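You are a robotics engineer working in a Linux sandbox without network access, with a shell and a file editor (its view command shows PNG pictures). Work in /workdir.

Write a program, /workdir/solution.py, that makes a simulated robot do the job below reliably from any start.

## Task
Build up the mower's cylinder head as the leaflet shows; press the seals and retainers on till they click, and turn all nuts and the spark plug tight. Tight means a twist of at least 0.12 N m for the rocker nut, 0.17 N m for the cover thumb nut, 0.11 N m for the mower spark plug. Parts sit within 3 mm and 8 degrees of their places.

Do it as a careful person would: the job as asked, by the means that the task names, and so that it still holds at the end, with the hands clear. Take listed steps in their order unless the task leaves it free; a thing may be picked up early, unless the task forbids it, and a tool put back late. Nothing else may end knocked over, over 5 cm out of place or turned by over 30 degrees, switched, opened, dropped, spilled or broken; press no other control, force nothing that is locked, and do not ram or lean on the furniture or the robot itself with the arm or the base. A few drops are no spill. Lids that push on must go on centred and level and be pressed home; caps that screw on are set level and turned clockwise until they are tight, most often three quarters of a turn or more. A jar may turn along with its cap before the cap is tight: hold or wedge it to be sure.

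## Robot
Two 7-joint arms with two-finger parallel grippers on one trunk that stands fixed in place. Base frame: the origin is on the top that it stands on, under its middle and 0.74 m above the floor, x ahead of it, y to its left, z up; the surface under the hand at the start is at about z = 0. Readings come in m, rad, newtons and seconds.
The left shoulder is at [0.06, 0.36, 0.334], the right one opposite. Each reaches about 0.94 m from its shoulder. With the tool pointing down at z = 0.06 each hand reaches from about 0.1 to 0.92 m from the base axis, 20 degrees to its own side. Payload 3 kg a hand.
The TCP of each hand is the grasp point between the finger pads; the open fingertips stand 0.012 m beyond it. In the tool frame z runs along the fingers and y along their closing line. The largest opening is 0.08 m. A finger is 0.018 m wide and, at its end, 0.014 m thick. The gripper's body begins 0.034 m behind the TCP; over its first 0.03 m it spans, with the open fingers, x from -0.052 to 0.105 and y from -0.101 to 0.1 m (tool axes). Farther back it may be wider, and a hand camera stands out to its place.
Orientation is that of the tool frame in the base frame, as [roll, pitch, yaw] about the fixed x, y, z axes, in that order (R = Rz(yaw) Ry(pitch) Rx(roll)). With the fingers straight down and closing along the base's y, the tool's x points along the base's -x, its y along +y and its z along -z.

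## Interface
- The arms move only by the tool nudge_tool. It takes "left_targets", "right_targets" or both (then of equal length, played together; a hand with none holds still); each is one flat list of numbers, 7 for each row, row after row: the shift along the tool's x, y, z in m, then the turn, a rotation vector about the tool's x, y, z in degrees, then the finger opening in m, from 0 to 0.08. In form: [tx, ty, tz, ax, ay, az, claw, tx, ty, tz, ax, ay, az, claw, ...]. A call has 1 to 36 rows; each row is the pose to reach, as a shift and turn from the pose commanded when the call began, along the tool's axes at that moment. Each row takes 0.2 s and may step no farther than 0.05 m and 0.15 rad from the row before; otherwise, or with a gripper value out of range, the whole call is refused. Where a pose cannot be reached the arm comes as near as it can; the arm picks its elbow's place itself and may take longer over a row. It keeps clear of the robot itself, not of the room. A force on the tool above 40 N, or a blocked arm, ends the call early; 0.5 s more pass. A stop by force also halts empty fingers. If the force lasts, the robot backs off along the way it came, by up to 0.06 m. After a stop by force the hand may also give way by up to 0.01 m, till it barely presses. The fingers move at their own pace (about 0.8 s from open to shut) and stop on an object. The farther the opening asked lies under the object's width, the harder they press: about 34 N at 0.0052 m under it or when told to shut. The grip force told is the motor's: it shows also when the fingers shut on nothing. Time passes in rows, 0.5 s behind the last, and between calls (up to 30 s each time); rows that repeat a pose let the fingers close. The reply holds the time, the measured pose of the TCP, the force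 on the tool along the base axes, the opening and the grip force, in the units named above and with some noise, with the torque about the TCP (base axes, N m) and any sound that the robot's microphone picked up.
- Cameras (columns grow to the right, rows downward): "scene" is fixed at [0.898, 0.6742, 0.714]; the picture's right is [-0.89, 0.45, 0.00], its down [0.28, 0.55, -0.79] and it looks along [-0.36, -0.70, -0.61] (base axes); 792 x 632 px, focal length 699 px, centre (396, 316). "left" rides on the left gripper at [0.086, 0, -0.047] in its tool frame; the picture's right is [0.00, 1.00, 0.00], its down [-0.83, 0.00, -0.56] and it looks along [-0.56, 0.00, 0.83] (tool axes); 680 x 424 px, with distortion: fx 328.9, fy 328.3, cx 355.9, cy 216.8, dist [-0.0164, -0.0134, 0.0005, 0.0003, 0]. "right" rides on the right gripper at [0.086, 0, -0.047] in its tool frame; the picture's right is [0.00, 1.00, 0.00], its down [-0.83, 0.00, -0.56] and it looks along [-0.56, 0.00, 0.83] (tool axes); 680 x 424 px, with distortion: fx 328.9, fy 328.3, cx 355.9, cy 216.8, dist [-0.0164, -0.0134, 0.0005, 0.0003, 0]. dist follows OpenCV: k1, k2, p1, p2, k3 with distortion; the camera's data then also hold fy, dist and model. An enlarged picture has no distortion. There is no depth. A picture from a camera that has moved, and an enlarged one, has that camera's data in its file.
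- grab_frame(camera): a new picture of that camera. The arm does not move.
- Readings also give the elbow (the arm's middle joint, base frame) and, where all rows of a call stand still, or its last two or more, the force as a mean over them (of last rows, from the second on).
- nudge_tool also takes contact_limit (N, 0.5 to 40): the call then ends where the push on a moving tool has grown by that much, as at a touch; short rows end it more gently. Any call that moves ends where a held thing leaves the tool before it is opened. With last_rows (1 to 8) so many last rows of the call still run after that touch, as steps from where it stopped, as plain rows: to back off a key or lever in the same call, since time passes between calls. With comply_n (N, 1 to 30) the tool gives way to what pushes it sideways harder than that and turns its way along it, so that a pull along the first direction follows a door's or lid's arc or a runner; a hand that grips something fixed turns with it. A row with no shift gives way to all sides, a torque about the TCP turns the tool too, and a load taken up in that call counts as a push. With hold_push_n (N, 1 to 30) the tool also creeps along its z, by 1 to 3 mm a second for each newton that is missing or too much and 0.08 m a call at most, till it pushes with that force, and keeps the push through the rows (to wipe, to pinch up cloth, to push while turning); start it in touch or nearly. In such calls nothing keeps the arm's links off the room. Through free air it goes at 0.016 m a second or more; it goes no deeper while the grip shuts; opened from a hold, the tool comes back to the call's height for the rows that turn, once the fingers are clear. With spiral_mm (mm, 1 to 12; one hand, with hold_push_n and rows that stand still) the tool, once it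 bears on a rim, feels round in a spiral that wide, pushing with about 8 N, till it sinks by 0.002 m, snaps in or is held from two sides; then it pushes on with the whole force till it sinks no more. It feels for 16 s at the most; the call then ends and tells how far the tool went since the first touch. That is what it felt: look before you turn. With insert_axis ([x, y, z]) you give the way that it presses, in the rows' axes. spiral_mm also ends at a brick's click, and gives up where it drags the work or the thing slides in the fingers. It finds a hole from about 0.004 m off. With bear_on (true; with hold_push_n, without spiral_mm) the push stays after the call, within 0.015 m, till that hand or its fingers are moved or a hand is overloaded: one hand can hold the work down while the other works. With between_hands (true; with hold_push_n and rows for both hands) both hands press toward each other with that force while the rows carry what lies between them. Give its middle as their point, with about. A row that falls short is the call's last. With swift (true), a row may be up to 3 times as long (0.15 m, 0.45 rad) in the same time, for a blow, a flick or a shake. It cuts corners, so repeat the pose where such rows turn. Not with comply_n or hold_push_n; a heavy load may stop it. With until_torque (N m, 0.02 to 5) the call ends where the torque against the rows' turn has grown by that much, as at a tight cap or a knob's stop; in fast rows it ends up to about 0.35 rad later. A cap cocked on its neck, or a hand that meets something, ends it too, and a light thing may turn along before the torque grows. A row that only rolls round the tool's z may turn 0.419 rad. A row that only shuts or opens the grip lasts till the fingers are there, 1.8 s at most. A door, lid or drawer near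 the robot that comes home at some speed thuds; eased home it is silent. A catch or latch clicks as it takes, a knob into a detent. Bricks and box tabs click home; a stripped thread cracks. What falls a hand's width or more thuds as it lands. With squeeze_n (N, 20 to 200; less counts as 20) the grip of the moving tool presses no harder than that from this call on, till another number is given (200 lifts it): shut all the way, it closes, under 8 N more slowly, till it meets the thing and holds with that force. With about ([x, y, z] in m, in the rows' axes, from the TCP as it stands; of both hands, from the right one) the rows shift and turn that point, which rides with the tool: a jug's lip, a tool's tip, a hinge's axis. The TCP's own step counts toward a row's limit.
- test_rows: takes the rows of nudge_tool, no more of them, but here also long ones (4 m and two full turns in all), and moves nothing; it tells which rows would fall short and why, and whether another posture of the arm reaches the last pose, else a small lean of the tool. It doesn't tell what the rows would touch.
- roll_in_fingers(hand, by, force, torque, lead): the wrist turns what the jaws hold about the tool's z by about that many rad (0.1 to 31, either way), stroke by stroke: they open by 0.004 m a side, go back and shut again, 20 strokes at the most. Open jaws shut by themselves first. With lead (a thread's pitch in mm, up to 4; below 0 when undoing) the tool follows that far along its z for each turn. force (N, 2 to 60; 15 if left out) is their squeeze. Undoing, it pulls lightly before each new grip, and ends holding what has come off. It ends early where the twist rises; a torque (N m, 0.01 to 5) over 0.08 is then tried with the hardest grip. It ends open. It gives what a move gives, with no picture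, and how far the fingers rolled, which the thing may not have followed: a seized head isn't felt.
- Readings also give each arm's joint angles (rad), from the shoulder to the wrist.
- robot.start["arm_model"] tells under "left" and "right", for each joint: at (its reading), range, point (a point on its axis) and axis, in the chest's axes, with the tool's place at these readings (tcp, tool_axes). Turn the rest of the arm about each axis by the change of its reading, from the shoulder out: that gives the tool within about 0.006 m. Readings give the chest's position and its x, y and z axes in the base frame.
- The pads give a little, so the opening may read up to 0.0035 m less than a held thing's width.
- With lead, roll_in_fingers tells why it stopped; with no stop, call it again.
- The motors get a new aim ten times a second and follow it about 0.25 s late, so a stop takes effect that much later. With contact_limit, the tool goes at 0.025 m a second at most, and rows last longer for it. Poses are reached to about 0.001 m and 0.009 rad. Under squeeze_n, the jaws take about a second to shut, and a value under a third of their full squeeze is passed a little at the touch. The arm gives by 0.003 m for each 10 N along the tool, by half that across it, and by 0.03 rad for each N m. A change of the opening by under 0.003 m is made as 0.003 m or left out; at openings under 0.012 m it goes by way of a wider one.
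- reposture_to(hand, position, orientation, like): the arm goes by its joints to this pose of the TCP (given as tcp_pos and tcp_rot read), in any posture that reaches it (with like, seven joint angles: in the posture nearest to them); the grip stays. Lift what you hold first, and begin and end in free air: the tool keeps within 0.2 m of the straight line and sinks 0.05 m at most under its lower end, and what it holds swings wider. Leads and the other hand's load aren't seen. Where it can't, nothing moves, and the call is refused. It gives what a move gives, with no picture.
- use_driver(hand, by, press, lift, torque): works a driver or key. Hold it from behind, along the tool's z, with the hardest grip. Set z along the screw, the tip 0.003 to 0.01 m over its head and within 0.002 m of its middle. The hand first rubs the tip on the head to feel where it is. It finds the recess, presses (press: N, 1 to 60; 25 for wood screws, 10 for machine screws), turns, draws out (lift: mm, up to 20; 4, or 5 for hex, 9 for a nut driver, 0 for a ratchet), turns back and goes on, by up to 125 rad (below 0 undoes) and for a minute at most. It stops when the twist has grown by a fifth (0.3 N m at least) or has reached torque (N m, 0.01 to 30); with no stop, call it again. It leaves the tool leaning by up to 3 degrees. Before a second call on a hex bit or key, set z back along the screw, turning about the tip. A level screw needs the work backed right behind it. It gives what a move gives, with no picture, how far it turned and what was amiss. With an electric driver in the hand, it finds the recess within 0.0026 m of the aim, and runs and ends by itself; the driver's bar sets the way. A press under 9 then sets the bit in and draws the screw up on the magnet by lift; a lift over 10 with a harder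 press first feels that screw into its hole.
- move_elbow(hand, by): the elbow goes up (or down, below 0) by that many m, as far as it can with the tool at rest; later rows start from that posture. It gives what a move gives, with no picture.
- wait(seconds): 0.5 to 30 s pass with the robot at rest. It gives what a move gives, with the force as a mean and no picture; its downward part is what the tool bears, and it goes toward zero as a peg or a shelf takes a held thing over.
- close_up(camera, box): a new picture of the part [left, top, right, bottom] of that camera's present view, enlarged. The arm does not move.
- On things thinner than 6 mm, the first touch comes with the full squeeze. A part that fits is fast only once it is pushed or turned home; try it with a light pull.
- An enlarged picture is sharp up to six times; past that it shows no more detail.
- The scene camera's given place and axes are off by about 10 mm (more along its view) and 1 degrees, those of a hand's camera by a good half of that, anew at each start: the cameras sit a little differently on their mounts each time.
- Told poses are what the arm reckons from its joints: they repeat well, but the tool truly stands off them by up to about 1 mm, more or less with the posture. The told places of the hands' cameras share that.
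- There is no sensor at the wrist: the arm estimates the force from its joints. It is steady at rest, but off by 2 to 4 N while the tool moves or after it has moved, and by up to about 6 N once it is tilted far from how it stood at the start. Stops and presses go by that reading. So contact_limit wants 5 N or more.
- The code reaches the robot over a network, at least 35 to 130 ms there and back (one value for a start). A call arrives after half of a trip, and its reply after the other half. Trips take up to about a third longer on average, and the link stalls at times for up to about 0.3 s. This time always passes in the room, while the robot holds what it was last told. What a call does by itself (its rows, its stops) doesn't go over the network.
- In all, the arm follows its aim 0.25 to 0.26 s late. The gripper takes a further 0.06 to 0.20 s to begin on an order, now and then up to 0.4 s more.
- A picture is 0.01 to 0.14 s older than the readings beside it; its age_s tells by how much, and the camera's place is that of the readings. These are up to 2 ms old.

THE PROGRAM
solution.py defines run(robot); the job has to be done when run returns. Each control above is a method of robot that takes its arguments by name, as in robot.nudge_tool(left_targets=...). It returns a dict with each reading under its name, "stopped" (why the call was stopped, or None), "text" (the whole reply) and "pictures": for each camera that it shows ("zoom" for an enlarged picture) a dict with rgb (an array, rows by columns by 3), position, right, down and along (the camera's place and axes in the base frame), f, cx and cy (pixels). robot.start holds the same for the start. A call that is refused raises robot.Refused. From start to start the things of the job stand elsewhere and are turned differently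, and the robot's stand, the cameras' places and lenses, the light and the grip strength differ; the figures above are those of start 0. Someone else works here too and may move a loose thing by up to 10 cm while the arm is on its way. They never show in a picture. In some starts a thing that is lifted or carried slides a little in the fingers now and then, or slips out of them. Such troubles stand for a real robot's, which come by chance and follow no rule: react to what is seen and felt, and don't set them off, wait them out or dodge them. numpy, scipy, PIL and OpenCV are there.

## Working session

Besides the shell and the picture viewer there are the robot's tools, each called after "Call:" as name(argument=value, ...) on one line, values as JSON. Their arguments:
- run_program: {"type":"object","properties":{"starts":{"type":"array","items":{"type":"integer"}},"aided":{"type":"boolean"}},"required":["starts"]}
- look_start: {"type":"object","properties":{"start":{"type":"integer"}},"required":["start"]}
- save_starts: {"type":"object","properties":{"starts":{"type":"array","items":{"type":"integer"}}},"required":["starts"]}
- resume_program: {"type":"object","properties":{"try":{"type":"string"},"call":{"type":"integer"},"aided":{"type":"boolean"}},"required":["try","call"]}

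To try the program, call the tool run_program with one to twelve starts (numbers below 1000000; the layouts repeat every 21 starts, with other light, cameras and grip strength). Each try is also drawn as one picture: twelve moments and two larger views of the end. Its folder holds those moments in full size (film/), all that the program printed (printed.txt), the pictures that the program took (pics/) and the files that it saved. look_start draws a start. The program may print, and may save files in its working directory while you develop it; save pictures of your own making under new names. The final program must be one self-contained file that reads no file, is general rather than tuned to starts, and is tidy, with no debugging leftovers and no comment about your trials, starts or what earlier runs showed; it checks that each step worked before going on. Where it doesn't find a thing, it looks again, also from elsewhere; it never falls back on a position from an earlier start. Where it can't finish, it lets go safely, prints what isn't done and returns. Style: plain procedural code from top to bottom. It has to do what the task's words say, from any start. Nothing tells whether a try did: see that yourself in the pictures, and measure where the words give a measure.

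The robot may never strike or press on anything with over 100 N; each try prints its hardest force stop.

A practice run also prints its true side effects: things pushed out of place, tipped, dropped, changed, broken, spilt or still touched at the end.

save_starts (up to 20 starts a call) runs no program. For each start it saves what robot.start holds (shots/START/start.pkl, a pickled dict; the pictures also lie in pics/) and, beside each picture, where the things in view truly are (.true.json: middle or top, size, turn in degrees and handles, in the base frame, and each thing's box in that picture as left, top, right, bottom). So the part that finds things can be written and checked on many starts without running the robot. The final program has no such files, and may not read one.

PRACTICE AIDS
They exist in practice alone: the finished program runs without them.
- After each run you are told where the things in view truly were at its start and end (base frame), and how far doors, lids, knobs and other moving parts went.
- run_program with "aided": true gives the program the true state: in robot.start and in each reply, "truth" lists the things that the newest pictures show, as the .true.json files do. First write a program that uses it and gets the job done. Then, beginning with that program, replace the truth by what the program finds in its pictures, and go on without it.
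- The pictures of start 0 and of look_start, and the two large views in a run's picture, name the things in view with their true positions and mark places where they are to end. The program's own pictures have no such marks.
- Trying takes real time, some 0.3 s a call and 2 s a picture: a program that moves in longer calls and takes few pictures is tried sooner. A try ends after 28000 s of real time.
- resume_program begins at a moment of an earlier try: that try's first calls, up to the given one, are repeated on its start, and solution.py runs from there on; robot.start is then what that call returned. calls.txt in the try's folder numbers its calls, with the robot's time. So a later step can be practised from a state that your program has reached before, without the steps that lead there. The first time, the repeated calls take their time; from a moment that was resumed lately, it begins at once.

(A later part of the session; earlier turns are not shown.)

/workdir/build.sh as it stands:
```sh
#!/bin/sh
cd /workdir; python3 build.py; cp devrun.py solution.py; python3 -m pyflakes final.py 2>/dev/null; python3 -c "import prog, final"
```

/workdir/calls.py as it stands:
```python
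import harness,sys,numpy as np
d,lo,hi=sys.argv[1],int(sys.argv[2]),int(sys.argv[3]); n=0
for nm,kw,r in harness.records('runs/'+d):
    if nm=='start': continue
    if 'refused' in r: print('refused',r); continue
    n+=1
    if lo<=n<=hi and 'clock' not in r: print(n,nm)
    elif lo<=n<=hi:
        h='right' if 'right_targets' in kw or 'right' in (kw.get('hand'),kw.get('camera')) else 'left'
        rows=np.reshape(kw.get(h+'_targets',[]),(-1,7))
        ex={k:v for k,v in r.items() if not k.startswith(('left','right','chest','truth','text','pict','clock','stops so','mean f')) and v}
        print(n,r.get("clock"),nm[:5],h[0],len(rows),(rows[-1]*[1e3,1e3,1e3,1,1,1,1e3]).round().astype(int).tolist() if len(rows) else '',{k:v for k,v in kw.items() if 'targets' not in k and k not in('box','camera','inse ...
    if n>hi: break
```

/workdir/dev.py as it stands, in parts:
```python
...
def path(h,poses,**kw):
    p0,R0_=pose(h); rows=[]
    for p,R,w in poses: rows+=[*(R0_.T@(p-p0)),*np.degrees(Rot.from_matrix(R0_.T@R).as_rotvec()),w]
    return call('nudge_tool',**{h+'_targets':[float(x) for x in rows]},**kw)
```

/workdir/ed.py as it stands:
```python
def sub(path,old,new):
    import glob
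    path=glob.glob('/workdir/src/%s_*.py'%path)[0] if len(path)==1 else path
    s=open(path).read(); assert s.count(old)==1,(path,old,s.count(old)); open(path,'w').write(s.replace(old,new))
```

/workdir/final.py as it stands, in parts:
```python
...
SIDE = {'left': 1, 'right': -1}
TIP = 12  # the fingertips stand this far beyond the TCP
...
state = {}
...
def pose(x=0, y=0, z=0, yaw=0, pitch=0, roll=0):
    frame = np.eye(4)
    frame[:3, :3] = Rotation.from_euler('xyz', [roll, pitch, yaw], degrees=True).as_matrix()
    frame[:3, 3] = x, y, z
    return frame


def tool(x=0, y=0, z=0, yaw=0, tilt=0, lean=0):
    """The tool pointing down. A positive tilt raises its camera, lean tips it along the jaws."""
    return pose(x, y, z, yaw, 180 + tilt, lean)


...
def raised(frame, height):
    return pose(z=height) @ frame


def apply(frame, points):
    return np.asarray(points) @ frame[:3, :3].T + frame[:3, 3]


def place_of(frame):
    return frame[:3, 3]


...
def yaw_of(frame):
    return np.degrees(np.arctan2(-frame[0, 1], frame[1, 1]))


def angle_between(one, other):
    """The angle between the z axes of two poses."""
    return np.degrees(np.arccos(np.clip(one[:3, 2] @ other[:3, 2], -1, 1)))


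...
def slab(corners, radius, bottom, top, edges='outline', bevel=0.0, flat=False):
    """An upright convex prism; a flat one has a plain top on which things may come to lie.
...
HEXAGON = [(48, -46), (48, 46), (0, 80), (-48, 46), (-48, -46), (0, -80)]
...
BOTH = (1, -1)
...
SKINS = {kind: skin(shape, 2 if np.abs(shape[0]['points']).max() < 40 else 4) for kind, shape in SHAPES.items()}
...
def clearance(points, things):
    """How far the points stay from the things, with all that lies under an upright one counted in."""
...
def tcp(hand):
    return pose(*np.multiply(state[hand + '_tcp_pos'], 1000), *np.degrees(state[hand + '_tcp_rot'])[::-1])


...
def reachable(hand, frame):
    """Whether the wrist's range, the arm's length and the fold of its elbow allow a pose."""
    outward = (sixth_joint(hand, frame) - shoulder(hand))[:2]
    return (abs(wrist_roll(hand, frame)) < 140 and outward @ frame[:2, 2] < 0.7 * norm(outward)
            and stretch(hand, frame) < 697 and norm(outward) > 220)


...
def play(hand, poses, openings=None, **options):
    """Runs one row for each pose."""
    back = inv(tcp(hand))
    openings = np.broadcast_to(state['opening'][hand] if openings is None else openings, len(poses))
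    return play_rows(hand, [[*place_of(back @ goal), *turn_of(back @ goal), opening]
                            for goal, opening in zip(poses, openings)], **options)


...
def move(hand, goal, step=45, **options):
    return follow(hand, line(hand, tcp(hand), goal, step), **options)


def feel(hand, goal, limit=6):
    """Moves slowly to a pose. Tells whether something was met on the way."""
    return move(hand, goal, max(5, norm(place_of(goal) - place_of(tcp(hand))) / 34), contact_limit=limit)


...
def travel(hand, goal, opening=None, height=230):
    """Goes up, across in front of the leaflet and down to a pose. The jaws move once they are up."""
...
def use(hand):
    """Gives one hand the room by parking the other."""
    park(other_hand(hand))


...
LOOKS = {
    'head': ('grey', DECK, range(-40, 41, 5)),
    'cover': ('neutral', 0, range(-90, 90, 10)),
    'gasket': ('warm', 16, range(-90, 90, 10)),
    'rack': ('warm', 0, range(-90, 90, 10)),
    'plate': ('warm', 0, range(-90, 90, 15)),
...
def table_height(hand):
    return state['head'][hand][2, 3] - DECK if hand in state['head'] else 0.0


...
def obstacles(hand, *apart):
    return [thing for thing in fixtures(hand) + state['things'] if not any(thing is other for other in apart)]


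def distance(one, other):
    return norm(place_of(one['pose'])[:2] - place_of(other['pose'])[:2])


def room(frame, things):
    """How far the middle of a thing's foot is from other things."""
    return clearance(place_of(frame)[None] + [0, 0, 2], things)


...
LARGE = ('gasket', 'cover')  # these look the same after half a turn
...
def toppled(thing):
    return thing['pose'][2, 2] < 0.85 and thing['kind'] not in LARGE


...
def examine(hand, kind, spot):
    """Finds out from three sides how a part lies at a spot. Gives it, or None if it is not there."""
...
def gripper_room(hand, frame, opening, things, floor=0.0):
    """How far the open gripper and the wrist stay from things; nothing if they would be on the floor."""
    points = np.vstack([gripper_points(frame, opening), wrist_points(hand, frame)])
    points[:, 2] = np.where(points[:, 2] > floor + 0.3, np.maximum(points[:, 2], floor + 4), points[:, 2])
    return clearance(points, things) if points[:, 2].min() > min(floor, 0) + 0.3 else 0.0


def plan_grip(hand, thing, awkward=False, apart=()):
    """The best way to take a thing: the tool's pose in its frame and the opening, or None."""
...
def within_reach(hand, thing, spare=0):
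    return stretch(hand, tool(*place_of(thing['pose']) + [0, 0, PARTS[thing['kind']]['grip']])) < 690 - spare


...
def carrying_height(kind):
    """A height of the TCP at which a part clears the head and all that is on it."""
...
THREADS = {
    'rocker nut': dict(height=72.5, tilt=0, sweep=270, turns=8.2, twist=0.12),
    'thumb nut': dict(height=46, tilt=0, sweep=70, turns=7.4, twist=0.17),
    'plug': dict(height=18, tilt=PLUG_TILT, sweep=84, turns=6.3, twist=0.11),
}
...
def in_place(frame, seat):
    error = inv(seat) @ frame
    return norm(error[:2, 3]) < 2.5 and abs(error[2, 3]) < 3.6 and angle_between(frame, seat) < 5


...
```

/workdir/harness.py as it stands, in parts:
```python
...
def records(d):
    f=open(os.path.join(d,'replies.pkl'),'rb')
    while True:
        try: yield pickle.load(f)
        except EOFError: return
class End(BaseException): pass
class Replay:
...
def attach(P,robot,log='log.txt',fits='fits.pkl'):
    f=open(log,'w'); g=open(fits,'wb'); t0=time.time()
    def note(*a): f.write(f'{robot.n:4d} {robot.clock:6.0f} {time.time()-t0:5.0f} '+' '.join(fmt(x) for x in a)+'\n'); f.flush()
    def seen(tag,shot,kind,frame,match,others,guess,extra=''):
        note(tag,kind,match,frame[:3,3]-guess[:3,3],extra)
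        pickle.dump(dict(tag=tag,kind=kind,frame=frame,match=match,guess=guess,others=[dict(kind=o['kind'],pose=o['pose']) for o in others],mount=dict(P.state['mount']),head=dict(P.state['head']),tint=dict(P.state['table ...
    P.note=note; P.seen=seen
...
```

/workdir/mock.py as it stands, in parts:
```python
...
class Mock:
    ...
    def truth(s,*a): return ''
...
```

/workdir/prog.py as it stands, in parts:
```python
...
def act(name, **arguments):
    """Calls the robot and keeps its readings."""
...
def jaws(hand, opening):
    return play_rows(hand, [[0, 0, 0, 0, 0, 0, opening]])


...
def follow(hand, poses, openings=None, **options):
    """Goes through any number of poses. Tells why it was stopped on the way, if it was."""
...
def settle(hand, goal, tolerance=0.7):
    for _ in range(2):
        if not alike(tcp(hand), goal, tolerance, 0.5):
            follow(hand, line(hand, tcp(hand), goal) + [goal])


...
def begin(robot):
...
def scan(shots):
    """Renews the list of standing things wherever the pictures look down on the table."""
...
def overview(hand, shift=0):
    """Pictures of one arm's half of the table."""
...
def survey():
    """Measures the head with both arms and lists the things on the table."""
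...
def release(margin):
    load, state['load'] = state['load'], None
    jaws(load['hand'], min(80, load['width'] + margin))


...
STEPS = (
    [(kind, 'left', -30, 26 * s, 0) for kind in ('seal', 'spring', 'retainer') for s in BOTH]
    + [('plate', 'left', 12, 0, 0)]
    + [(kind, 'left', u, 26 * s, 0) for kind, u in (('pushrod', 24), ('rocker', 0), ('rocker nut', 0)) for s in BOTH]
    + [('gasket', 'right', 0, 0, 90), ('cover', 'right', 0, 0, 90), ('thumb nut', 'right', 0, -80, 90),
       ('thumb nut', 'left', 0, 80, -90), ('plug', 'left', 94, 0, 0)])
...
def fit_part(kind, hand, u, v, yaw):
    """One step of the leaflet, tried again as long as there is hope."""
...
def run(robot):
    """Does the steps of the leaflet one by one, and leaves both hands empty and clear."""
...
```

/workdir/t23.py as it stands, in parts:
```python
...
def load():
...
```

```bash
cd /workdir; cat devrun.py; echo ----; cat exprun.py; echo ----; cat replay.py; echo ----; cat exp4.py; echo ---; cat build.py; echo ---; cat mock.py | head -80
```

```text
import sys; sys.path.insert(0,'/workdir')
import harness, shutil
def run(robot):
    shutil.copy('/workdir/prog.py','prog.py'); P=harness.load('prog.py'); robot=harness.Logged(robot); harness.attach(P,robot); P.run(robot)
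----
import sys; sys.path.insert(0,'/workdir')
import harness, shutil
def run(robot):
    shutil.copy('/workdir/prog.py','prog.py'); shutil.copy('/workdir/EXP.py','exp.py'); P=harness.load('prog.py'); robot=harness.Logged(robot); harness.attach(P,robot); harness.load('exp.py').go(P,robot)
----
import sys,harness,time,numpy as np,importlib
d=sys.argv[1]; P=harness.load(sys.argv[2] if len(sys.argv)>2 else 'final.py')
class R(harness.Replay):
    worst=0
    def __getattr__(s,name):
        def f(**kw):
            while True:
                try: n,k,r=next(s._it)
                except StopIteration: raise harness.End('log ends')
                if not(n=='grab_frame' and k.get('camera')=='scene' and kw.get('camera')!='scene'): break
                s.n+=1
            if n!=name: raise harness.End(f'diverged at call {s.n+1}: log has {n}, program asks {name}')
            for key in k:
                if key.endswith('targets'):
                    if key not in kw or len(kw[key])!=len(k[key]): raise harness.End(f'rows differ at {s.n+1}')
                    s.worst=max(s.worst,np.abs(np.subtract(kw[key],k[key])).max())
            if 'refused' in r: raise s.Refused(r['refused'])
            s.n+=1; s.last=harness.unpack(r); return s.last
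        return f
r=R('runs/'+d); t=time.process_time()
if hasattr(P,'note') or 'prog' in (sys.argv[2:] or [''])[0]: harness.attach(P,r,'/tmp/log_%s.txt'%d,'/tmp/fits_%s.pkl'%d)
try: P.run(r)
except harness.End as e: print(e)
print(d,'calls',r.n,'worst',r.worst,'cpu',round(time.process_time()-t))
----
"""drops parts and has the program recover them"""
import numpy as np,os,re,harness,traceback
from numpy.linalg import inv,norm
def go(P,robot):
    S=P.state; seed=int(re.findall(r'start(\d+)',os.getcwd()+' start0')[0]); rng=np.random.default_rng(seed)
    P.begin(robot); S['wanted']={s[0] for s in P.STEPS}; P.survey()
    steps={s[0]:s for s in P.STEPS[::-1]}
    kinds=[k for k in steps if k not in('cover','gasket')]; rng.shuffle(kinds); kinds+=['gasket']*(seed%2)
    for kind in kinds:
        _,hand,u,v,yaw=steps[kind]; P.note('STEP',kind,hand,u,v,yaw)
        try:
            P.fetch(hand,kind)
            axis=S['head'][hand]@P.pose(u,v,0,yaw); goal=P.raised(P.seat_for(axis,kind,P.PARTS[kind]['entry']+3),10)@inv(S['load']['held'])
            h=P.carrying_height(kind); a=P.tcp(hand); w=[a,P.raised(a,max(0,h-a[2,3])),P.raised(goal,max(0,h-goal[2,3]))]
            if kind in P.ROUND+('rocker','plate') and rng.random()<.6:
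                for t in rng.permutation(np.arange(-180,180,30)):
                    g=P.tool(*(a[:2,3]+rng.uniform(-25,25,2)),rng.uniform(110,150),t,rng.uniform(60,80))
                    if P.reachable(hand,g) and P.gripper_room(hand,g,40,P.obstacles(hand))>15: break
                P.travel(hand,g); P.jaws(hand,40)
            else:
                poses=P.line(hand,w[0],w[1])+P.line(hand,w[1],w[2])
                k=int(rng.integers(1,max(2,int(len(poses)*(.4 if kind in('cover','gasket') else .6))+1)))
                poses=poses[:k+3][:36]; P.play(hand,poses,[0 if i<k else P.PARTS[kind]['width']+12 for i in range(len(poses))])
            P.jaws(hand,0); P.free_hand(hand); P.note('dropped',S['lost'][1])
            for attempt in range(4):
                try:
                    P.fetch(hand,kind); P.note('RECOVERED',kind,robot.truth(kind,True)); P.put_down(hand); break
                except P.Trouble as e:
                    P.note('TROUBLE',e)
                    for either in P.HANDS: P.free_hand(either)
                    if 'no way' in str(e) or 'to be found' in str(e): break
        except P.Trouble as e:
            P.note('TROUBLE',e)
            for either in P.HANDS: P.free_hand(either)
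        except Exception: P.note('CRASH',traceback.format_exc().replace('\n','|')); S['load']=None; P.free_hand(hand)
        S['lost']=None
---
import glob,re,shutil
text='\n\n\n'.join(open(f).read().strip('\n') for f in sorted(glob.glob('src/[a-z]_*.py')))+'\n'
open('prog.py','w').write(text)
open('final.py','w').write(''.join(l for l in text.splitlines(True) if '#dev' not in l))
---
"""dry run without vision: kinematic mock, truth layouts"""
import harness,pickle,json,glob,sys,numpy as np,time,traceback
from numpy.linalg import inv,norm
from scipy.spatial.transform import Rotation as Rot
def layout(P,s):
    T={}
    for f in glob.glob(f'shots/{s}/pics/*.true.json'):
        for t in json.load(open(f))['things']: T[(t['name'],*t['centre'][:2])]=t
    return list(T.values())
class Mock:
    class Refused(Exception): pass
    def __init__(s,P,start): s.P=P; s.start=start; s.n=0; s.clock=0; s.T={h:P.pose(*np.multiply(start[h+'_tcp_pos'],1000),*np.degrees(start[h+'_tcp_rot'])[::-1]) for h in P.HANDS}; s.w={h:80 for h in P.HANDS}; s.kind=None; s.low=[]
    def truth(s,*a): return ''
    spin=truth
    def reply(s,**k):
        r=dict(stopped=None,heard='snap' if s.kind in('seal','retainer') and round(s.asked*1000) in (9,12) else None); r.update(k)
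        for h in s.T: r.update({h+'_tcp_pos':s.T[h][:3,3]/1000,h+'_tcp_rot':Rot.from_matrix(s.T[h][:3,:3]).as_euler('xyz'),h+'_gripper_width':s.w[h]/1000,h+'_ft_force':[0,0,0],h+'_moment':[0,0,.2*(s.asked==0)],h+'_grasp_force':0})
        return r
    asked=1
    def wait(s,seconds): s.clock+=seconds; return s.reply()
    def nudge_tool(s,**k):
        P=s.P; s.n+=1; stop=None
        for h in P.HANDS:
            if h+'_targets' not in k: continue
            R=np.reshape(k[h+'_targets'],(-1,7)); assert len(R)<=36,len(R); T0=s.T[h]; last=np.eye(4); s.clock+=.6+.2*len(R)
            for r in R:
                M=P.small([*r[:3]*1000,*r[3:6]]); d=inv(last)@M; a=P.turn_of(d); last=M
                assert norm(d[:3,3])<=50 and norm(a)<=(24.006 if norm(a[:2])<1e-6 else 8.59),(d[:3,3],a); assert 0<=r[6]<=.08
                s.T[h]=T0@M; s.asked=r[6]; s.w[h]=r[6]*1000 or P.PARTS[s.kind]['width']
                if abs(P.wrist_roll(h,s.T[h]))>166: s.low.append(('roll',s.kind,round(P.wrist_roll(h,s.T[h]))))
                if P.stretch(h,s.T[h])>703 or P.stretch(h,s.T[h])<222: s.low.append(('stretch',s.kind,round(P.stretch(h,s.T[h]))))
                if h in P.state['head'] and s.T[h][2,3]<300:
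                    O=[o for o in P.obstacles(h) if not(o['kind']==s.kind and norm(o['pose'][:2,3]-s.T[h][:2,3])<70) and o['kind']!='board']
                    g=P.clearance(P.apply(s.T[h],np.vstack([P.skin(P.fingers(s.w[h]),8),P.PALM[::3]])),O) if s.check else 9
                    if s.check and P.clearance(P.wrist_points(h,s.T[h]),O)<3: s.low.append(('WRIST',s.kind,tuple((s.T[h][:3,3]/10).round()*10)))
                    if g<.5: s.low.append(('hit',s.kind,tuple((s.T[h][:3,3]/10).round()*10)))
            if 'until_torque' in k: stop='torque'
            if len(R)==3 and abs(np.linalg.norm(R[0][:3])-.004)<1e-6: s.T[h]=T0
            if s.kind=='plug' and s.T[h][2,3]<82 and s.asked==0 and s.T[h][0,3]>500: s.w[h]=20.5+s.n%3
        return s.reply(stopped=stop)
def go(s,verbose=False,check=False):
    P=harness.load(); S=P.state; start=pickle.load(open(f'shots/{s}/start.pkl','rb')); m=Mock(P,start); m.check=check; ev=[]
    P.note=lambda *a: (print(m.n,round(m.clock),*[harness.fmt(x) for x in a]) if verbose else None, ev.append(a) if a[0] in('make room','put down','TROUBLE') else 0, setattr(m,'kind',a[1]) if a[0] in('make room','plan') else 0); P.seen=lambda *a:0
    K={v:k for k,v in harness.NAMES.items()}; L=layout(P,s)
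    def survey():
        g=[t for t in L if t['name']=='cork gasket'][0]; hy=HEADY[s]
        for h in P.HANDS: S['head'][h]=P.pose(415,hy,85)
        S['fixed'].append(dict(kind='leaflet',pose=P.pose(290,-50,0,0,63)))
        for t in L:
            k=K.get(t['name']); c=np.array(t['centre'])*1000
            if k in P.LOOKS:
                f=P.pose(c[0],c[1],P.LOOKS[k][1],t['yaw']-(0 if k=='rocker' else 90)); th=dict(kind=k,pose=f,sure=.9); S['things']+=[th]+P.belongings(th)
        R=sorted([np.array(t['centre'])*1000 for t in L if t['name']=='pushrod'],key=lambda c:c[1]); d=(R[1]-R[0])/norm(R[1]-R[0]); c=R[0]+49.5*d
        th=dict(kind='rack',pose=P.pose(c[0],c[1],0,np.degrees(np.arctan2(-d[0],d[1]))),sure=.9); S['things']+=[th]+P.belongings(th)
        S['things'].append(dict(kind='thumb nut',pose=P.pose(600,hy-110,0),sure=.9))
    P.survey=survey; P.scan=lambda s:0; P.picture=lambda h,p=None:dict(tool=P.tcp(h),hand=h); P.fit=lambda shots,kind,g,*a,**k:(g,.9); P.in_view=lambda *a:True; P.painted=lambda *a:1; P.raise_elbow=lambda h:0
    P.look_again=lambda h,t:(t.update(shot=0,spread=0),t)[1]
    if 'w' in sys.argv[1]: P.WRIST=P.WRIST[:1]*0
    m.grab_frame=lambda camera:m.reply()
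    t=time.process_time(); P.run(m); print(s,'calls',m.n,'clock',round(m.clock),'cpu',round(time.process_time()-t),[' '.join(harness.fmt(x) for x in e[1:3]) for e in ev],[(a,b,*np.ravel(c).astype(int).tolist()) for a,b,c in sorted(set(m.low)) if not(a=='hit' and abs(c[1]-HEADY[s])<95 and c[2]>100)][:8])
HEADY={}
for s in range(20):
    L=layout(None,s); HEADY[s]=140 if s==15 else 40 if s in (1,2,3,5,7) else -60
if __name__=='__main__':
    for s in sys.argv[2:]:
        try: go(int(s),'v' in sys.argv[1],'c' in sys.argv[1])
        except Exception: print(s,traceback.format_exc()[-200:])
```

```bash
cd /workdir; cp -r src src_v6; cat > /tmp/e.py <<'EOF'
from ed import sub
sub('a',"""    'cover': [slab(HEXAGON, 12, 0, 4), slab(""","""    'cover': [slab(HEXAGON, 12, 0, 4, flat=True), slab(""")
sub('b',"rest = tool(450, 430 * SIDE[hand], 340)","rest = tool(440, 560 * SIDE[hand], 340)")
sub('d',"""    if thing['kind'] == 'gasket':
        return""","""    if thing['kind'] == 'gasket' and not boards():
        return""")
sub('d','''def belongings(thing):''','''def boards():
    """The gasket's board, once the gasket has been taken from it."""
    return [thing for thing in state['fixed'] if thing['kind'] == 'board']


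def belongings(thing):''')
sub('e',"""    if kind in LARGE:
        merit = match - 0.7 - 60 / (length + 1)
""","""    if kind in LARGE:
        merit = match - 0.7 - 60 / (length + 1)
    aloft = afloat * (afloat > (3.5 if kind in LARGE else 2.5))
    sink = afloat if kind in LARGE and not aloft else min(afloat, 1)
""")
sub('e',"""    return merit * length, dict(kind=kind, pose=raised(frame, -min(afloat, 1)), shot=shots[0], spread=spread,
                                floor=floor + afloat * (afloat > 2.5), stray=True)""","""    return merit * length, dict(kind=kind, pose=raised(frame, -sink), shot=shots[0], spread=spread,
                                floor=floor + aloft, stray=True)""")
sub('e',"def examine(hand, kind, spot):","def examine(hand, kind, spot, likely=()):")
sub('e',"for guess in guesses]\n    score, best","for guess in [*guesses, *likely]]\n    score, best")
sub('f','''    """Where on the table to let go of the load, with room to take it again, and the thing it is then."""''','''    """Where to let go of the load, with room to take it again, and the thing that it is then."""''')
sub('f',"""    for x, y in sorted(spots, key=lambda spot: norm(spot - place_of(here['pose'])[:2])):
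        for turn in (0, 45, -45, 90, -90, 135, -135, 180):
            place = pose(x, y, table_height(hand), yaw_of(tcp(hand)) + turn)
            thing = dict(kind=kind, pose=place @ settled, floor=place[2, 3], stray=True)
            goal = place @ loosed @ inv(held)
            if (blocked and distance(thing, blocked) < distance(here, blocked) + 45
                    or not within_reach(next_hand, thing, 20)
                    or clearance(apply(thing['pose'], body), things) < (30 if toppled(thing) else 25)):
                break
            if (reachable(hand, goal) and gripper_room(hand, raised(goal, 2), state['load']['width'] + 16, things) > 12
                    and plan_grip(next_hand, thing)):
                return place @ loosed, thing
""","""    places = [(board['pose'] @ pose(z=LOOKS[kind][1], yaw=turn - yaw_of(settled)), board, 3)
              for board in boards() for turn in (0, 180) if kind == 'gasket']
    places += [(pose(x, y, table_height(hand), yaw_of(tcp(hand)) + turn), None, 12)
               for x, y in sorted(spots, key=lambda spot: norm(spot - place_of(here['pose'])[:2]))
               for turn in (0, 45, -45, 90, -90, 135, -135, 180)]
    for place, support, gap in places:
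        thing = dict(kind=kind, pose=place @ settled, floor=place[2, 3], stray=True)
        goal, others = place @ loosed @ inv(held), obstacles(hand, support)
        if ((not blocked or distance(thing, blocked) >= distance(here, blocked) + 45)
                and within_reach(next_hand, thing, 20) and reachable(hand, goal)
                and room(thing['pose'], others) > gap
                and clearance(apply(thing['pose'], SKINS[kind]), others) > 2 * gap + 5 * toppled(thing)
                and gripper_room(hand, raised(goal, 2), state['load']['width'] + 16, obstacles(hand)) > gap
                and plan_grip(next_hand, thing)):
            return place @ loosed, thing
""")
sub('f',"""    things, body, here = obstacles(hand), SKINS[kind], dict(pose=tcp(hand) @ held)
""","""    here = dict(pose=tcp(hand) @ held)
""")
sub('g',"""            if match > 0.5 and colour > 0.15 and in_place(frame, seat):
                return frame
            if match > least and colour > 0.15 and kind not in LARGE:
                best, least = frame, match
    return best
""","""            if match > (0.78 if kind in LARGE else 0.5) and colour > 0.15 and in_place(frame, seat):
                return frame
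            if match > least and colour > 0.15:
                best, least = frame, match
    if kind in LARGE:
        thing = examine(hand, kind, place_of(seat), [seat])
        centred = thing and distance(thing, dict(pose=seat)) < 6 and angle_between(thing['pose'], seat) < 9
        return thing['pose'] if centred else None
    return best


def wipe_home(frame, seat):
    \"\"\"Slides the high end of a gasket that hangs on a stud with the fingertips, till its hole takes the stud.\"\"\"
    end = max(apply(frame, [(0, 80 * s, 4) for s in BOTH]), key=lambda point: point[2])
    hand = 'left' if end[1] > seat[1, 3] else 'right'
    miss = (apply(seat, [0, 80 * SIDE[hand], 0]) - end)[:2]
    goal = tool(*(0.8 * end + 0.2 * place_of(frame)), -90 * SIDE[hand], -12) @ pose(z=-TIP)
    use(hand)
    travel(hand, raised(goal, 15), 0, carrying_height('gasket'))
    feel(hand, raised(goal, -4))
    swirl = [pose(*(miss + angle / 4 * np.array([np.cos(angle), np.sin(angle)]))) for angle in np.arange(0, 13, 0.5)]
    play(hand, [shift @ tcp(hand) for shift in swirl], hold_push_n=6)
    note('wiped', miss, place_of(inv(goal) @ tcp(hand)), state['robot'].truth('gasket'))  #dev
    move(hand, raised(tcp(hand), 100))
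""")
sub('g',"""    if found is not None and kind in THREADS:
        goal""","""    if found is not None and kind == 'gasket':
        wipe_home(found, state['head'][hand])
        return
    if found is not None and kind in THREADS:
        goal""")
EOF
python3 /tmp/e.py; ./build.sh; awk 'length>120' final.py; grep -n "STEP gasket\|STEP cover" runs/032_start225/log.txt runs/031_start101/log.txt runs/032_start215/log.txt runs/031_start102/log.txt; sed -n 1,5p runs/032_start225/calls.txt; sed -n 495,512p runs/032_start225/calls.txt | cut -c1-150; ls runs/032_start225
```

```text
runs/032_start225/log.txt:279: 468    812  1312 STEP gasket right 0 0 90
runs/032_start225/log.txt:905: 808   2329  4318 STEP cover right 0 0 90
runs/031_start101/log.txt:214: 399    678  1166 STEP gasket right 0 0 90
runs/031_start101/log.txt:226: 419    705  1206 STEP cover right 0 0 90
runs/032_start215/log.txt:317: 517    954  1514 STEP gasket right 0 0 90
runs/032_start215/log.txt:338: 553   1007  1600 STEP cover right 0 0 90
runs/031_start102/log.txt:235: 436    753  1227 STEP gasket right 0 0 90
runs/031_start102/log.txt:256: 474    805  1311 STEP cover right 0 0 90
1 2.8 s nudge_tool
2 5.4 s nudge_tool
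3 5.5 s grab_frame
4 8.7 s nudge_tool
5 12.1 s nudge_tool
495 850.4 s nudge_tool
496 851.4 s nudge_tool
497 852.6 s nudge_tool
498 853.8 s nudge_tool
499 853.9 s close_up
500 857.6 s nudge_tool
501 858.6 s nudge_tool
502 858.7 s grab_frame
503 859.9 s nudge_tool
504 861.1 s nudge_tool
505 862.1 s nudge_tool
506 862.2 s close_up
507 864.5 s nudge_tool
508 864.6 s close_up
509 868.3 s nudge_tool
510 868.4 s close_up
511 872.1 s nudge_tool
512 874.6 s nudge_tool
__pycache__
calls.txt
exp.py
film
film.png
fits.pkl
log.txt
pics
printed.txt
prog.py
replies.pkl
solution.py
```

```bash
cd /workdir; for r in runs/032_* runs/031_start105 runs/029_start40; do awk '/STEP cover/,/STEP thumb/' $r/log.txt | grep -E "LETGO|TROUBLE|  truth|examined|FAILED" | cut -c1-170 | head -6 | sed "s|^|${r#runs/} |"; done; grep -h -i "cover" runs/032_start2{17,20,21}/printed.txt | head; python3 - <<'EOF'
import harness
for s in (217,220,221):
    last=None
    for n,k,r in harness.records('runs/032_start%d'%s):
        for t in r.get('truth') or []:
            if 'rocker cover' in t['name']: last=t
    print(s,last)
EOF
```

```text
032_start211  762   1350  2204 examined cover 503.28 [607.0 -384.9 48.8] 0.00
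032_start211  770   1368  2231 LETGO cover 10 16 [449.4 -37.2 266.0]
032_start211  771   1369  2232 TROUBLE let go [([1393, -263, -688], -13.0, 175, [-747, -630])]
032_start211  772   1369  2234   truth [([1405, -268, -690], -13.0, 169, [-756, -624])]
032_start211  782   1385  2269 examined cover -487.80 [438.8 93.4 68.0] 15.57
032_start211  792   1411  2312 examined cover -104.20 [439.7 12.1 58.4] 8.79
032_start212  746   1610  2698 LETGO cover 3 13 [550.3 -192.4 265.5]
032_start212  747   1611  2699 TROUBLE let go [([587, -252, 49], 103.0, 0, [0, 97])]
032_start212  748   1611  2702   truth [([587, -252, 49], 103.0, 0, [0, 97])]
032_start212  756   1624  2728 examined cover 473.05 [587.2 -252.7 48.3] 0.00
032_start212  762   1641  2765 examined cover 466.66 [587.1 -252.9 48.3] 0.00
032_start213  628   1204  1952 examined cover 502.14 [604.9 -385.4 48.7] 0.00
032_start213  636   1222  1968 LETGO cover 7 16 [499.9 -153.8 264.9]
032_start213  637   1224  1969 TROUBLE let go [([564, -160, 65], 90.0, 13, [-7, 137])]
032_start213  638   1224  1970   truth [([564, -160, 65], 90.0, 13, [-7, 137])]
032_start213  646   1236  1992 examined cover 213.09 [563.6 -161.1 64.7] 12.86
032_start213  652   1253  2014 examined cover 325.01 [563.8 -160.8 64.4] 12.59
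032_start214  851   1561  2559 LETGO cover 11 13 [414.9 -59.8 258.9]
032_start214  852   1562  2560 TROUBLE let go [([415, -59, 138], 90.0, 0, [89, 186])]
032_start214  853   1562  2562   truth [([415, -59, 138], 90.0, 0, [89, 186])]
032_start215  559   1017  1634 examined cover 545.99 [605.7 -359.9 49.3] 0.00
032_start215  569   1038  1661 LETGO cover 13 15 [415.7 39.6 261.2]
032_start215  570   1040  1662 TROUBLE let go [([415, 39, 138], 90.0, 0, [89, 186])]
032_start215  571   1040  1664   truth [([415, 39, 138], 90.0, 0, [89, 186])]
032_start216  562   1023  1614 LETGO cover 8 14 [455.3 -128.7 264.7]
032_start216  563   1024  1616 TROUBLE let go [([541, -215, 57], 99.0, 6, [-4, 118])]
032_start216  564   1024  1617   truth [([541, -215, 57], 99.0, 6, [-4, 118])]
032_start216  572   1037  1648 examined cover 329.68 [541.3 -215.3 57.1] 6.21
032_start216  578   1055  1683 examined cover 473.96 [541.0 -215.4 57.4] 6.45
032_start217  625   1085  1783 examined cover 492.81 [605.0 -210.7 49.2] 0.00
032_start217  635   1104  1807 LETGO cover 8 12 [415.2 40.6 264.8]
032_start217  636   1105  1808 TROUBLE let go [([637, -250, 53], -27.0, 118, [-51, 157])]
032_start217  637   1105  1810   truth [([637, -250, 53], -27.0, 118, [-51, 157])]
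032_start218  722   1786  3257 LETGO cover 12 14 [415.4 -59.1 259.9]
032_start218  723   1787  3258 TROUBLE let go [([398, -57, 150], 94.0, 13, [86, 215])]
032_start218  724   1787  3260   truth [([398, -57, 150], 94.0, 13, [86, 215])]
032_start218  738   1806  3301 examined cover -628.44 [342.3 -75.8 85.9] 78.91
032_start218  747   1831  3340 examined cover -512.73 [375.4 -33.5 81.9] 78.12
032_start218  753   1850  3368 examined cover -419.71 [366.2 -46.1 74.2] 73.16
032_start219  668   1262  2063 LETGO cover 12 14 [414.6 -59.4 260.8]
032_start219  669   1263  2064 TROUBLE let go [([398, -54, 148], 89.0, 13, [87, 209])]
032_start219  670   1263  2065   truth [([398, -54, 148], 89.0, 13, [87, 209])]
032_start219  684   1282  2102 examined cover 286.99 [398.7 -53.8 147.7] 12.24
032_start219  690   1301  2142 examined cover 313.07 [398.6 -53.7 147.7] 12.44
032_start220  643   1138  1878 examined cover 486.80 [606.2 -386.0 48.5] 0.00
032_start220  652   1158  1903 LETGO cover 11 16 [432.0 0.3 265.4]
032_start220  653   1160  1904 TROUBLE let go [([552, -180, 47], 64.0, 146, [-45, 138])]
032_start220  654   1160  1906   truth [([552, -180, 47], 64.0, 146, [-45, 138])]
032_start221  544    923  1432 LETGO cover 9 14 [434.0 -95.8 266.2]
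032_start221  545    924  1433 TROUBLE let go [([609, -352, 52], 31.0, 100, [-16, 119])]
032_start221  546    924  1434   truth [([609, -352, 52], 31.0, 100, [-16, 119])]
032_start221  561    947  1477 examined cover -333.99 [297.2 -42.4 82.9] 90.21
032_start221  571    969  1514 examined cover -657.04 [621.3 -344.5 60.0] 6.82
032_start221  577    985  1549 examined cover -889.56 [601.2 -376.0 75.8] 93.43
032_start225  814   2339  4335 examined cover 459.28 [605.3 -285.3 49.2] 0.00
032_start225  822   2355  4352 LETGO cover 4 16 [552.3 -168.7 264.4]
032_start225  823   2356  4353 TROUBLE let go [([582, -229, 49], 75.0, 0, [0, 97])]
032_start225  824   2356  4354   truth [([582, -229, 49], 75.0, 0, [0, 97])]
032_start225  832   2368  4373 examined cover 447.86 [582.3 -228.6 49.2] 0.00
032_start225  838   2385  4397 examined cover 319.77 [581.9 -228.6 49.2] 0.00
031_start105  474    787  1305 TROUBLE stopped in row 4 (right hand): the held thing left the tool [([613, -405, 49], 104.0, 0, [0, 97])]
031_start105  475    787  1306   truth [([613, -405, 49], 104.0, 0, [0, 97])]
031_start105  485    802  1329 examined cover 1055.21 [612.2 -404.9 49.0] 0.00
031_start105  491    815  1349 examined cover 1013.50 [612.4 -404.8 49.1] 0.08
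029_start40  498    854  1475 TROUBLE the cover is not in the hand [([585, -368, 49], 85.0, 0, [0, 97])]
029_start40  499    854  1477   truth [([585, -368, 49], 85.0, 0, [0, 97])]
029_start40  509    870  1499 examined cover 982.07 [585.5 -368.0 50.1] 0.26
029_start40  515    882  1516 examined cover 999.31 [585.6 -368.1 50.1] 0.24
Setback in fitting the cover: let go.
Setback in fitting the cover: let go.
Setback in fitting the cover: let go.
Setback in fitting the cover: there is no way to get hold of the cover.
Setback in fitting the cover: there is no way to get hold of the cover.
Setback in fitting the cover: there is no way to get hold of the cover.
Setback in fitting the cover: there is no way to get hold of the cover.
Setback in fitting the cover: there is no way to get hold of the cover.
Setback in fitting the cover: there is no way to get hold of the cover.
Setback in fitting the cover: there is no way to get hold of the cover.
217 {'name': 'rocker cover', 'centre': [0.637, -0.25, 0.053], 'size': [0.184, 0.12, 0.097], 'yaw': -27.0, 'tilt': 118, 'foot_top_z': [-0.051, 0.157]}
220 {'name': 'rocker cover', 'centre': [0.552, -0.18, 0.047], 'size': [0.184, 0.12, 0.097], 'yaw': 64.0, 'tilt': 146, 'foot_top_z': [-0.045, 0.138]}
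221 {'name': 'rocker cover', 'centre': [0.609, -0.352, 0.052], 'size': [0.184, 0.12, 0.097], 'yaw': 31.0, 'tilt': 100, 'foot_top_z': [-0.016, 0.119]}
```

```bash
cd /workdir; cat > snap.py <<'EOF'
"""rebuilds the program's state at a call of an earlier try"""
import sys,os,pickle,harness
d,N=sys.argv[1],int(sys.argv[2]); os.chdir('/workdir/runs/'+d)
P=harness.load('prog.py')
class R(harness.Replay):
    def __getattr__(s,name):
        if s.n>=N: raise harness.End('there')
        return harness.Replay.__getattr__(s,name)
r=R('.'); harness.attach(P,r,'/tmp/l.txt','/tmp/f.pkl')
try: harness.load('exp.py').go(P,r) if os.path.exists('exp.py') else P.run(r)
except harness.End as e: print(e,r.n)
S={k:v for k,v in P.state.items() if k!='robot'}; S['start']=r.start
for t in S['things']+S['fixed']+list(S['homes'].values()): t.pop('shot',0)
os.makedirs('/workdir/snaps',exist_ok=True); pickle.dump(S,open('/workdir/snaps/%s_%d.pkl'%(d,N),'wb'))
EOF
cat > exp6.py <<'EOF'
"""practice with the gasket: let go of on the way, then set on off its place"""
import numpy as np,os,re,sys,harness,traceback,pickle
from numpy.linalg import inv,norm
def resumed(P,robot):
    S=P.state; S.update(pickle.load(open('/workdir/snaps/032_start225_504.pkl','rb'))); S['robot']=robot
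    S.update({k:v for k,v in robot.start.items() if k.startswith(P.HANDS)}); robot.start=S['start']; bring=P.bring
    def first(*a): P.bring=bring; S['offered']=True; S['lost']=None; S['load']=None
    P.bring=first
    for i in (13,14):
        S['wanted']={s[0] for s in P.STEPS[i:]}; P.note('STEP',*P.STEPS[i]); P.fit_part(*P.STEPS[i])
def go(P,robot):
    if robot.start['clock']>1: return resumed(P,robot)
    S=P.state; seed=int(re.findall(r'start(\d+)',os.getcwd()+' start0')[0]); rng=np.random.default_rng(seed)
    todo=[1,1]; follow,release,fit_part=P.follow,P.release,P.fit_part
    def dropping(hand,poses,openings=None,**o):
        f=sys._getframe(1)
        if f.f_code.co_name=='travel' and f.f_back.f_code.co_name=='set_on' and len(poses)>6 and todo[0]>0 and not S['offered']:
            todo[0]-=1; k=int(rng.integers(3,max(4,len(poses)-5))); w=S['load']['width']+12
            P.play(hand,poses[:k+2],[0 if i<k else w for i in range(k+2)][:len(poses)])
            P.note('LETGO',S['load']['kind'],k,len(poses),P.tcp(hand)[:3,3]); P.jaws(hand,0); return 'let go'
        return follow(hand,poses,openings,**o)
    def offset(margin):
        if sys._getframe(1).f_code.co_name=='bring' and todo[1]>0:
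            todo[1]-=1; a=rng.uniform(0,6.28); h=S['load']['hand']; c=P.pose(*(P.tcp(h)@S['load']['held'])[:3,3]); m=rng.uniform(2,4); y=rng.uniform(-2,2)
            P.settle(h,c@P.pose(m*np.cos(a),m*np.sin(a),0,y)@inv(c)@P.tcp(h),.3); P.note('OFFSET',m*np.cos(a),m*np.sin(a),y)
        release(margin)
    P.follow,P.release=dropping,offset
    P.begin(robot); S['wanted']={'gasket','cover','thumb nut'}; P.survey()
    for k in ('spring','retainer','seal','rocker','plate','rocker nut'): S['wanted'].add(k)
    S['wanted']={s[0] for s in P.STEPS}; P.scan(P.overview('left')+P.overview('right'))
    P.note('STEP',*P.STEPS[13]); act=P.act
    def timed(name,**k):
        if robot.clock>650: raise harness.End()
        return act(name,**k)
    P.act=timed
    try: P.fit_part(*P.STEPS[13])
    except (harness.End,*P.SETBACKS) as e: P.note('FAILED',e,robot.truth('gasket',True))
EOF
python3 - <<'EOF'
s=open('/workdir/exp6.py').read()
a=s.index("    P.begin(robot)"); b=s.index("    P.note('STEP',*P.STEPS[13])")
open('/workdir/exp6.py','w').write(s[:a]+"    P.begin(robot); S['wanted']={s[0] for s in P.STEPS}; P.survey()\n"+s[b:])
EOF
time python3 snap.py 032_start225 504; sed 's/EXP/exp6/' exprun.py > solution.py; python3 mock.py c 1 4 15 2>&1 | cut -c1-300
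```

```text
Setback in fitting the spring: the spring is not in the hand.
Setback in fitting the retainer: let go.
Setback in fitting the gasket: let go.
there 504
The cylinder head is built up.
1 calls 400 clock 986 cpu 31 ['cover right', 'cover [605.0 -210.0 0.0]'] []
The cylinder head is built up.
4 calls 394 clock 981 cpu 34 [] []
The cylinder head is built up.
15 calls 400 clock 978 cpu 35 ['cover right', 'cover [605.0 -285.0 0.0]'] [('stretch', 'pushrod', 221), ('stretch', 'pushrod', 222)]
real	0m54.799s
user	0m54.425s
sys	0m0.526s
```

Call:
resume_program(try="032_start225", call=504, aided=true)

```text
start 225: the program ran to its end; ended at 938 s after 42 calls; force stops 1, the hardest at 40 N; side effects: none; picture: runs/033_start225/film.png
truly, at the start (base frame, m): valve spring middle [0.518, 0.257, 0.015], turned 110.0 degrees; pushrod middle [0.315, 0.389, 0.055], turned 117.0 degrees; rocker arm middle [0.601, 0.416, 0.01], turned 98.0 degrees; valve spring middle [0.548, 0.316, 0.015], turned 87.0 degrees; pushrod middle [0.296, 0.426, 0.055], turned 117.0 degrees; rocker arm middle [0.563, 0.542, 0.01], turned 115.0 degrees; guide plate middle [0.61, 0.228, 0.01], turned 105.0 degrees; cork gasket middle [0.41, -0.17, 0.018], turned 90.0 degrees; rocker cover middle [0.579, -0.212, 0.049], turned 72.0 degrees; stem seal middle [0.586, 0.32, 0.006], turned 99.0 degrees; spring retainer middle [0.414, 0.3, 0.005], turned 102.0 degrees; rocker nut middle [0.58, 0.362, 0.008], turned 115.0 degrees; cover thumb nut middle [0.596, 0.104, 0.016], turned 67.0 degrees; stem seal middle [0.534, 0.422, 0.006], turned 72.0 degrees; spring retainer middle [0.51, 0.372, 0.005], turned 62.0 degrees; rocker nut middle [0.437, 0.532, 0.008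], turned 127.0 degrees
truly, at the end (base frame, m): valve spring middle [0.385, 0.115, 0.1], turned -145.0 degrees; rocker arm middle [0.413, 0.114, 0.133], turned 89.0 degrees; valve spring middle [0.385, 0.167, 0.1], turned 138.0 degrees; rocker arm middle [0.413, 0.166, 0.133], turned 89.0 degrees; guide plate middle [0.427, 0.14, 0.095], turned 90.0 degrees; cork gasket middle [0.414, 0.14, 0.087], turned 90.0 degrees; rocker cover middle [0.415, 0.139, 0.138], turned 90.0 degrees; stem seal middle [0.385, 0.114, 0.097], turned 158.0 degrees; spring retainer middle [0.385, 0.114, 0.118], turned 157.0 degrees; rocker nut middle [0.415, 0.114, 0.146], turned 105.0 degrees; cover thumb nut middle [0.596, 0.104, 0.016], turned 67.0 degrees; stem seal middle [0.385, 0.166, 0.097], turned 109.0 degrees; spring retainer middle [0.385, 0.166, 0.118], turned 106.0 degrees; rocker nut middle [0.415, 0.166, 0.146], turned -157.0 degrees; cover thumb nut middle [0.565, 0.043, 0.016], turned 122.0 degrees; mower spark plug middle [0.271, 0.473, 0.06], turned 116.0 degrees
```

```bash
cd /workdir; grep -v " rate " runs/033_start225/log.txt | cut -c1-220; python3 calls.py 033_start225 1 42 | cut -c1-330
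```

```text
   0      0     0 STEP gasket right 0 0 90
   3    864     4 seated gasket 0.92 [-2.2 0.7 9.0] [-5.47 -2.24 -1.65 0.79]
   5    866     8 seated gasket 0.91 [-1.7 0.8 7.5] [-4.48 -1.80 -1.47 0.99]
   7    870    13 seated gasket 0.94 [-2.0 0.8 9.4] [-4.68 -1.79 -1.48 1.00]
  13    880    26 examine gasket 0 [0.0 0.0 0.0] [[([413, 141, 96], 88.0, 6, [82, 110])]]
  13    880    26 examine gasket 0 [0.0 0.0 0.0] 
  13    880    26 examine gasket 0 [0.0 0.0 0.0] 
  13    880    32 examined gasket 558.43 [412.9 141.4 96.0] 6.06
  13    880    32 DOUBT gasket True [([413, 141, 96], 88.0, 6, [82, 110])]
  16    898    50   ! nudge_tool None stopped in row 26 (right hand): the force on the tool passed its limit at 40 N (the readings are from after the stop); the commanded pose is now the measured one
  16    898    50 wiped [5.0 -1.8] [0.9 -7.8 12.1] [([415, 140, 87], 90.0, 0, [85, 89])]
  19    900    54 seated gasket 0.75 [-0.1 -0.0 2.4] [2.29 0.45 0.26 0.66]
  21    902    57 seated gasket 0.83 [-0.8 0.2 0.1] [0.11 -0.15 -0.02 0.97]
  21    902    57 DONE gasket [([414, 140, 87], 90.0, 0, [85, 89])]
  21    902    57 STEP cover right 0 0 90
  27    912    69 examine cover 0 [0.0 0.0 0.0] [[([605, -285, 49], 73.0, 0, [0, 97])]]
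  27    912    69 examine cover 0 [0.0 0.0 0.0] 
  27    912    69 examine cover 0 [0.0 0.0 0.0] 
  27    912    75 examined cover 482.84 [605.3 -285.2 49.2] 0.00
  27    912    75 plan cover 73.11 0.00 38.20
  29    920    82 before cover 0.94 [0.6 -0.2 -0.2] 
  32    924    86 shut cover 25.50 30.90 [0.3 0.4 -0.1]
  34    925    89 in hand cover 0.94 [0.1 0.1 -0.3] [-0.0 0.1 -0.1]
  36    929    97 in hand cover 0.95 [-0.1 0.2 -0.3] [-0.0 -0.1 -0.1]
  38    932   100 hover [-0.3 0.4 -0.0] [-0.4 -0.0 93.1]
  39    935   105 lowered feel [0.2 -0.0 -0.3] [-0.10 -0.50 0.90]
  42    938   110 seated cover 0.85 [0.3 -0.5 -0.7] [-0.15 -0.00 0.01 1.00]
  42    938   110 DONE cover [([415, 139, 138], 90.0, 0, [89, 186])]
1 862.9 nudge l 4 [10, 129, -1, 0, 0, 0, 25]  -> [440.1, 560.5, 340.1] [180, 0, -180] F [0.9, -1.9, 0.8] w 24.9  
2 863.9 nudge r 2 [0, 10, -54, 0, 0, 0, 10]  -> [471.5, 141.0, 285.1] [170, 1, -90] F [0.6, -0.4, -1.6] w 10.1  
3 close_up
4 866.4 nudge r 8 [12, 70, 3, 6, 12, 36, 40]  -> [402.5, 128.5, 294.9] [-180, -15, -125] F [0.3, -1.3, -0.7] w 40.1  
5 close_up
6 870.3 nudge r 15 [-26, 10, -7, -29, 0, 106, 40]  -> [409.3, 156.8, 294.8] [180, -15, 125] F [0.9, -0.8, -1.2] w 40.1  
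7 close_up
8 873.1 nudge r 10 [-35, 24, -57, 20, 12, -51, 80]  -> [457.9, 130.1, 340.7] [-180, -28, 180] F [0.0, -1.5, -1.0] w 80.0  
9 close_up
10 877.1 nudge r 16 [46, -140, 68, 19, -23, -78, 80]  -> [384.8, -10.3, 302.8] [180, 0, -100] F [-1.1, -1.2, -1.4] w 80.0  
11 close_up
12 880.5 nudge r 13 [-123, -155, 0, 0, 0, -80, 80]  -> [559.0, 84.7, 301.7] [180, 0, -20] F [0.3, -0.9, -0.3] w 80.0  
13 close_up
14 890.0 nudge r 14 [-137, 59, 171, 7, -11, 70, 0]  -> [410.5, 76.5, 130.9] [180, 12, -90] F [0.0, -1.0, -0.4] w 0.0  
15 891.5 nudge r 4 [5, -1, 19, 0, 0, 0, 0] {'contact_limit': 6} -> [411.5, 75.8, 119.4] [180, 12, -90] F [1.0, -1.0, 0.3] w 0.0  {'stopped': "stopped in row 4 (right hand): the force on the tool changed by as much as was asked; the commanded pose now lies on the row's line, as far along as the tool got", 'stopped in row 4 (righ
16 897.5 nudge r 26 [2, -8, 0, 0, 0, 0, 0] {'hold_push_n': 6} -> [419.0, 77.0, 103.1] [180, 12, -90] F [-0.2, -0.3, -1.0] w 0.0  {'stopped': 'stopped in row 26 (right hand): the force on the tool passed its limit at 40 N (the readings are from after the stop); the commanded pose is now the measured one', 'stopped in row 26 (rig
17 898.7 nudge r 3 [-21, 0, -98, 0, 0, 0, 0]  -> [417.5, 77.6, 203.3] [-180, 12, -90] F [0.3, -0.6, -0.4] w 0.0  
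18 899.7 nudge r 2 [-11, 0, -54, 0, 0, 0, 0]  -> [417.6, 77.4, 258.7] [180, 12, -90] F [0.5, -1.2, -1.6] w 0.0  
19 close_up
20 902.4 nudge r 9 [-58, 15, -25, -1, 26, 35, 40]  -> [402.5, 128.8, 294.7] [180, -15, -125] F [0.1, -1.7, -1.1] w 40.1  
21 close_up
22 905.8 nudge r 12 [199, -437, 6, -20, 12, 51, 80]  -> [648.7, -280.8, 340.5] [180, -28, 180] F [0.3, -1.7, -1.6] w 80.0  
23 close_up
24 908.6 nudge r 10 [127, -100, 110, 10, -27, -39, 80]  -> [485.3, -380.1, 302.6] [180, 0, -140] F [1.4, -0.5, -0.8] w 80.0  
25 close_up
26 911.8 nudge r 12 [-122, -155, 0, 0, 0, -80, 80]  -> [679.1, -419.7, 302.6] [-180, 0, -60] F [-0.1, -0.4, -0.2] w 80.0  
27 close_up
28 919.7 nudge r 9 [-154, -3, 158, 0, 0, 47, 38]  -> [604.4, -285.4, 143.9] [180, 0, -107] F [-0.1, -0.8, -1.3] w 38.2  
29 close_up
30 920.8 nudge r 1 [0, -1, 22, 0, 0, 0, 38]  -> [606.1, -285.2, 121.9] [-180, 0, -107] F [-0.2, -0.4, -1.2] w 38.2  
31 922.6 nudge r 6 [0, 1, 28, 0, 0, 0, 38] {'contact_limit': 8} -> [604.8, -285.2, 93.7] [-180, 0, -107] F [0.6, 0.5, 0.1] w 38.2  
32 923.6 nudge r 1 [0, 0, 0, 0, 0, 0, 0]  -> [604.8, -285.3, 93.8] [-180, 0, -107] F [0.9, 0.4, 0.0] w 25.5  
33 925.1 nudge r 4 [0, 0, -45, 0, 0, 0, 0]  -> [604.6, -285.7, 138.6] [-180, 0, -107] F [-0.1, -0.4, -4.5] w 25.5  
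34 close_up
35 929.4 nudge r 16 [-351, 306, -123, 0, 0, -17, 0]  -> [414.1, 140.4, 260.7] [-180, 0, -90] F [0.0, -0.3, -2.9] w 25.5  
36 close_up
37 930.9 nudge r 2 [0, -1, 10, 0, 0, 0, 0]  -> [415.8, 139.5, 250.9] [-180, 0, -90] F [-0.2, -0.7, -2.8] w 25.5  
38 931.9 nudge r 2 [0, 0, 0, 0, 0, 0, 0]  -> [415.7, 139.5, 250.8] [-180, 0, -90] F [-0.2, -0.8, -2.8] w 25.5  
39 935.2 nudge r 14 [0, 0, 70, 0, 0, 0, 0] {'contact_limit': 6} -> [415.6, 139.7, 182.5] [-180, 0, -90] F [-0.1, -0.5, 0.9] w 25.5  
40 936.7 nudge r 1 [0, 0, 0, 0, 0, 0, 38]  -> [415.4, 139.4, 182.4] [-180, 0, -90] F [-0.3, -1.3, -1.1] w 38.6  
41 937.7 nudge r 2 [0, 0, -55, 0, 0, 0, 38]  -> [415.2, 139.5, 236.3] [-180, 0, -90] F [-0.9, 0.2, -0.4] w 38.6  
42 close_up
```

```bash
cd /workdir; cat > /tmp/e.py <<'EOF'
from ed import sub
sub('g',"0.8 * end + 0.2 * place_of(frame)","0.72 * end + 0.28 * place_of(frame)")
sub('g',"""    swirl = [pose(*(miss + angle / 4 * np.array([np.cos(angle), np.sin(angle)]))) for angle in np.arange(0, 13, 0.5)]
    play(hand, [shift @ tcp(hand) for shift in swirl], hold_push_n=6)
    note('wiped', miss, place_of(inv(goal) @ tcp(hand)), state['robot'].truth('gasket'))  #dev
""","""    touch = tcp(hand)
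    swirl = [pose(*(miss + angle / 4 * np.array([np.cos(angle), np.sin(angle)]))) for angle in np.arange(0, 12, 0.5)]
    for shifts in np.split(np.array(swirl), 4):
        if tcp(hand)[2, 3] > touch[2, 3] - 5:
            play(hand, shifts @ touch, hold_push_n=6)
            note('wiped', miss, place_of(tcp(hand)) - place_of(touch), state['robot'].truth('gasket'))  #dev
""")
EOF
python3 /tmp/e.py; ./build.sh; awk 'length>120' final.py; sed 's/EXP/exp6/' exprun.py > solution.py
```

```text
(no output)
```

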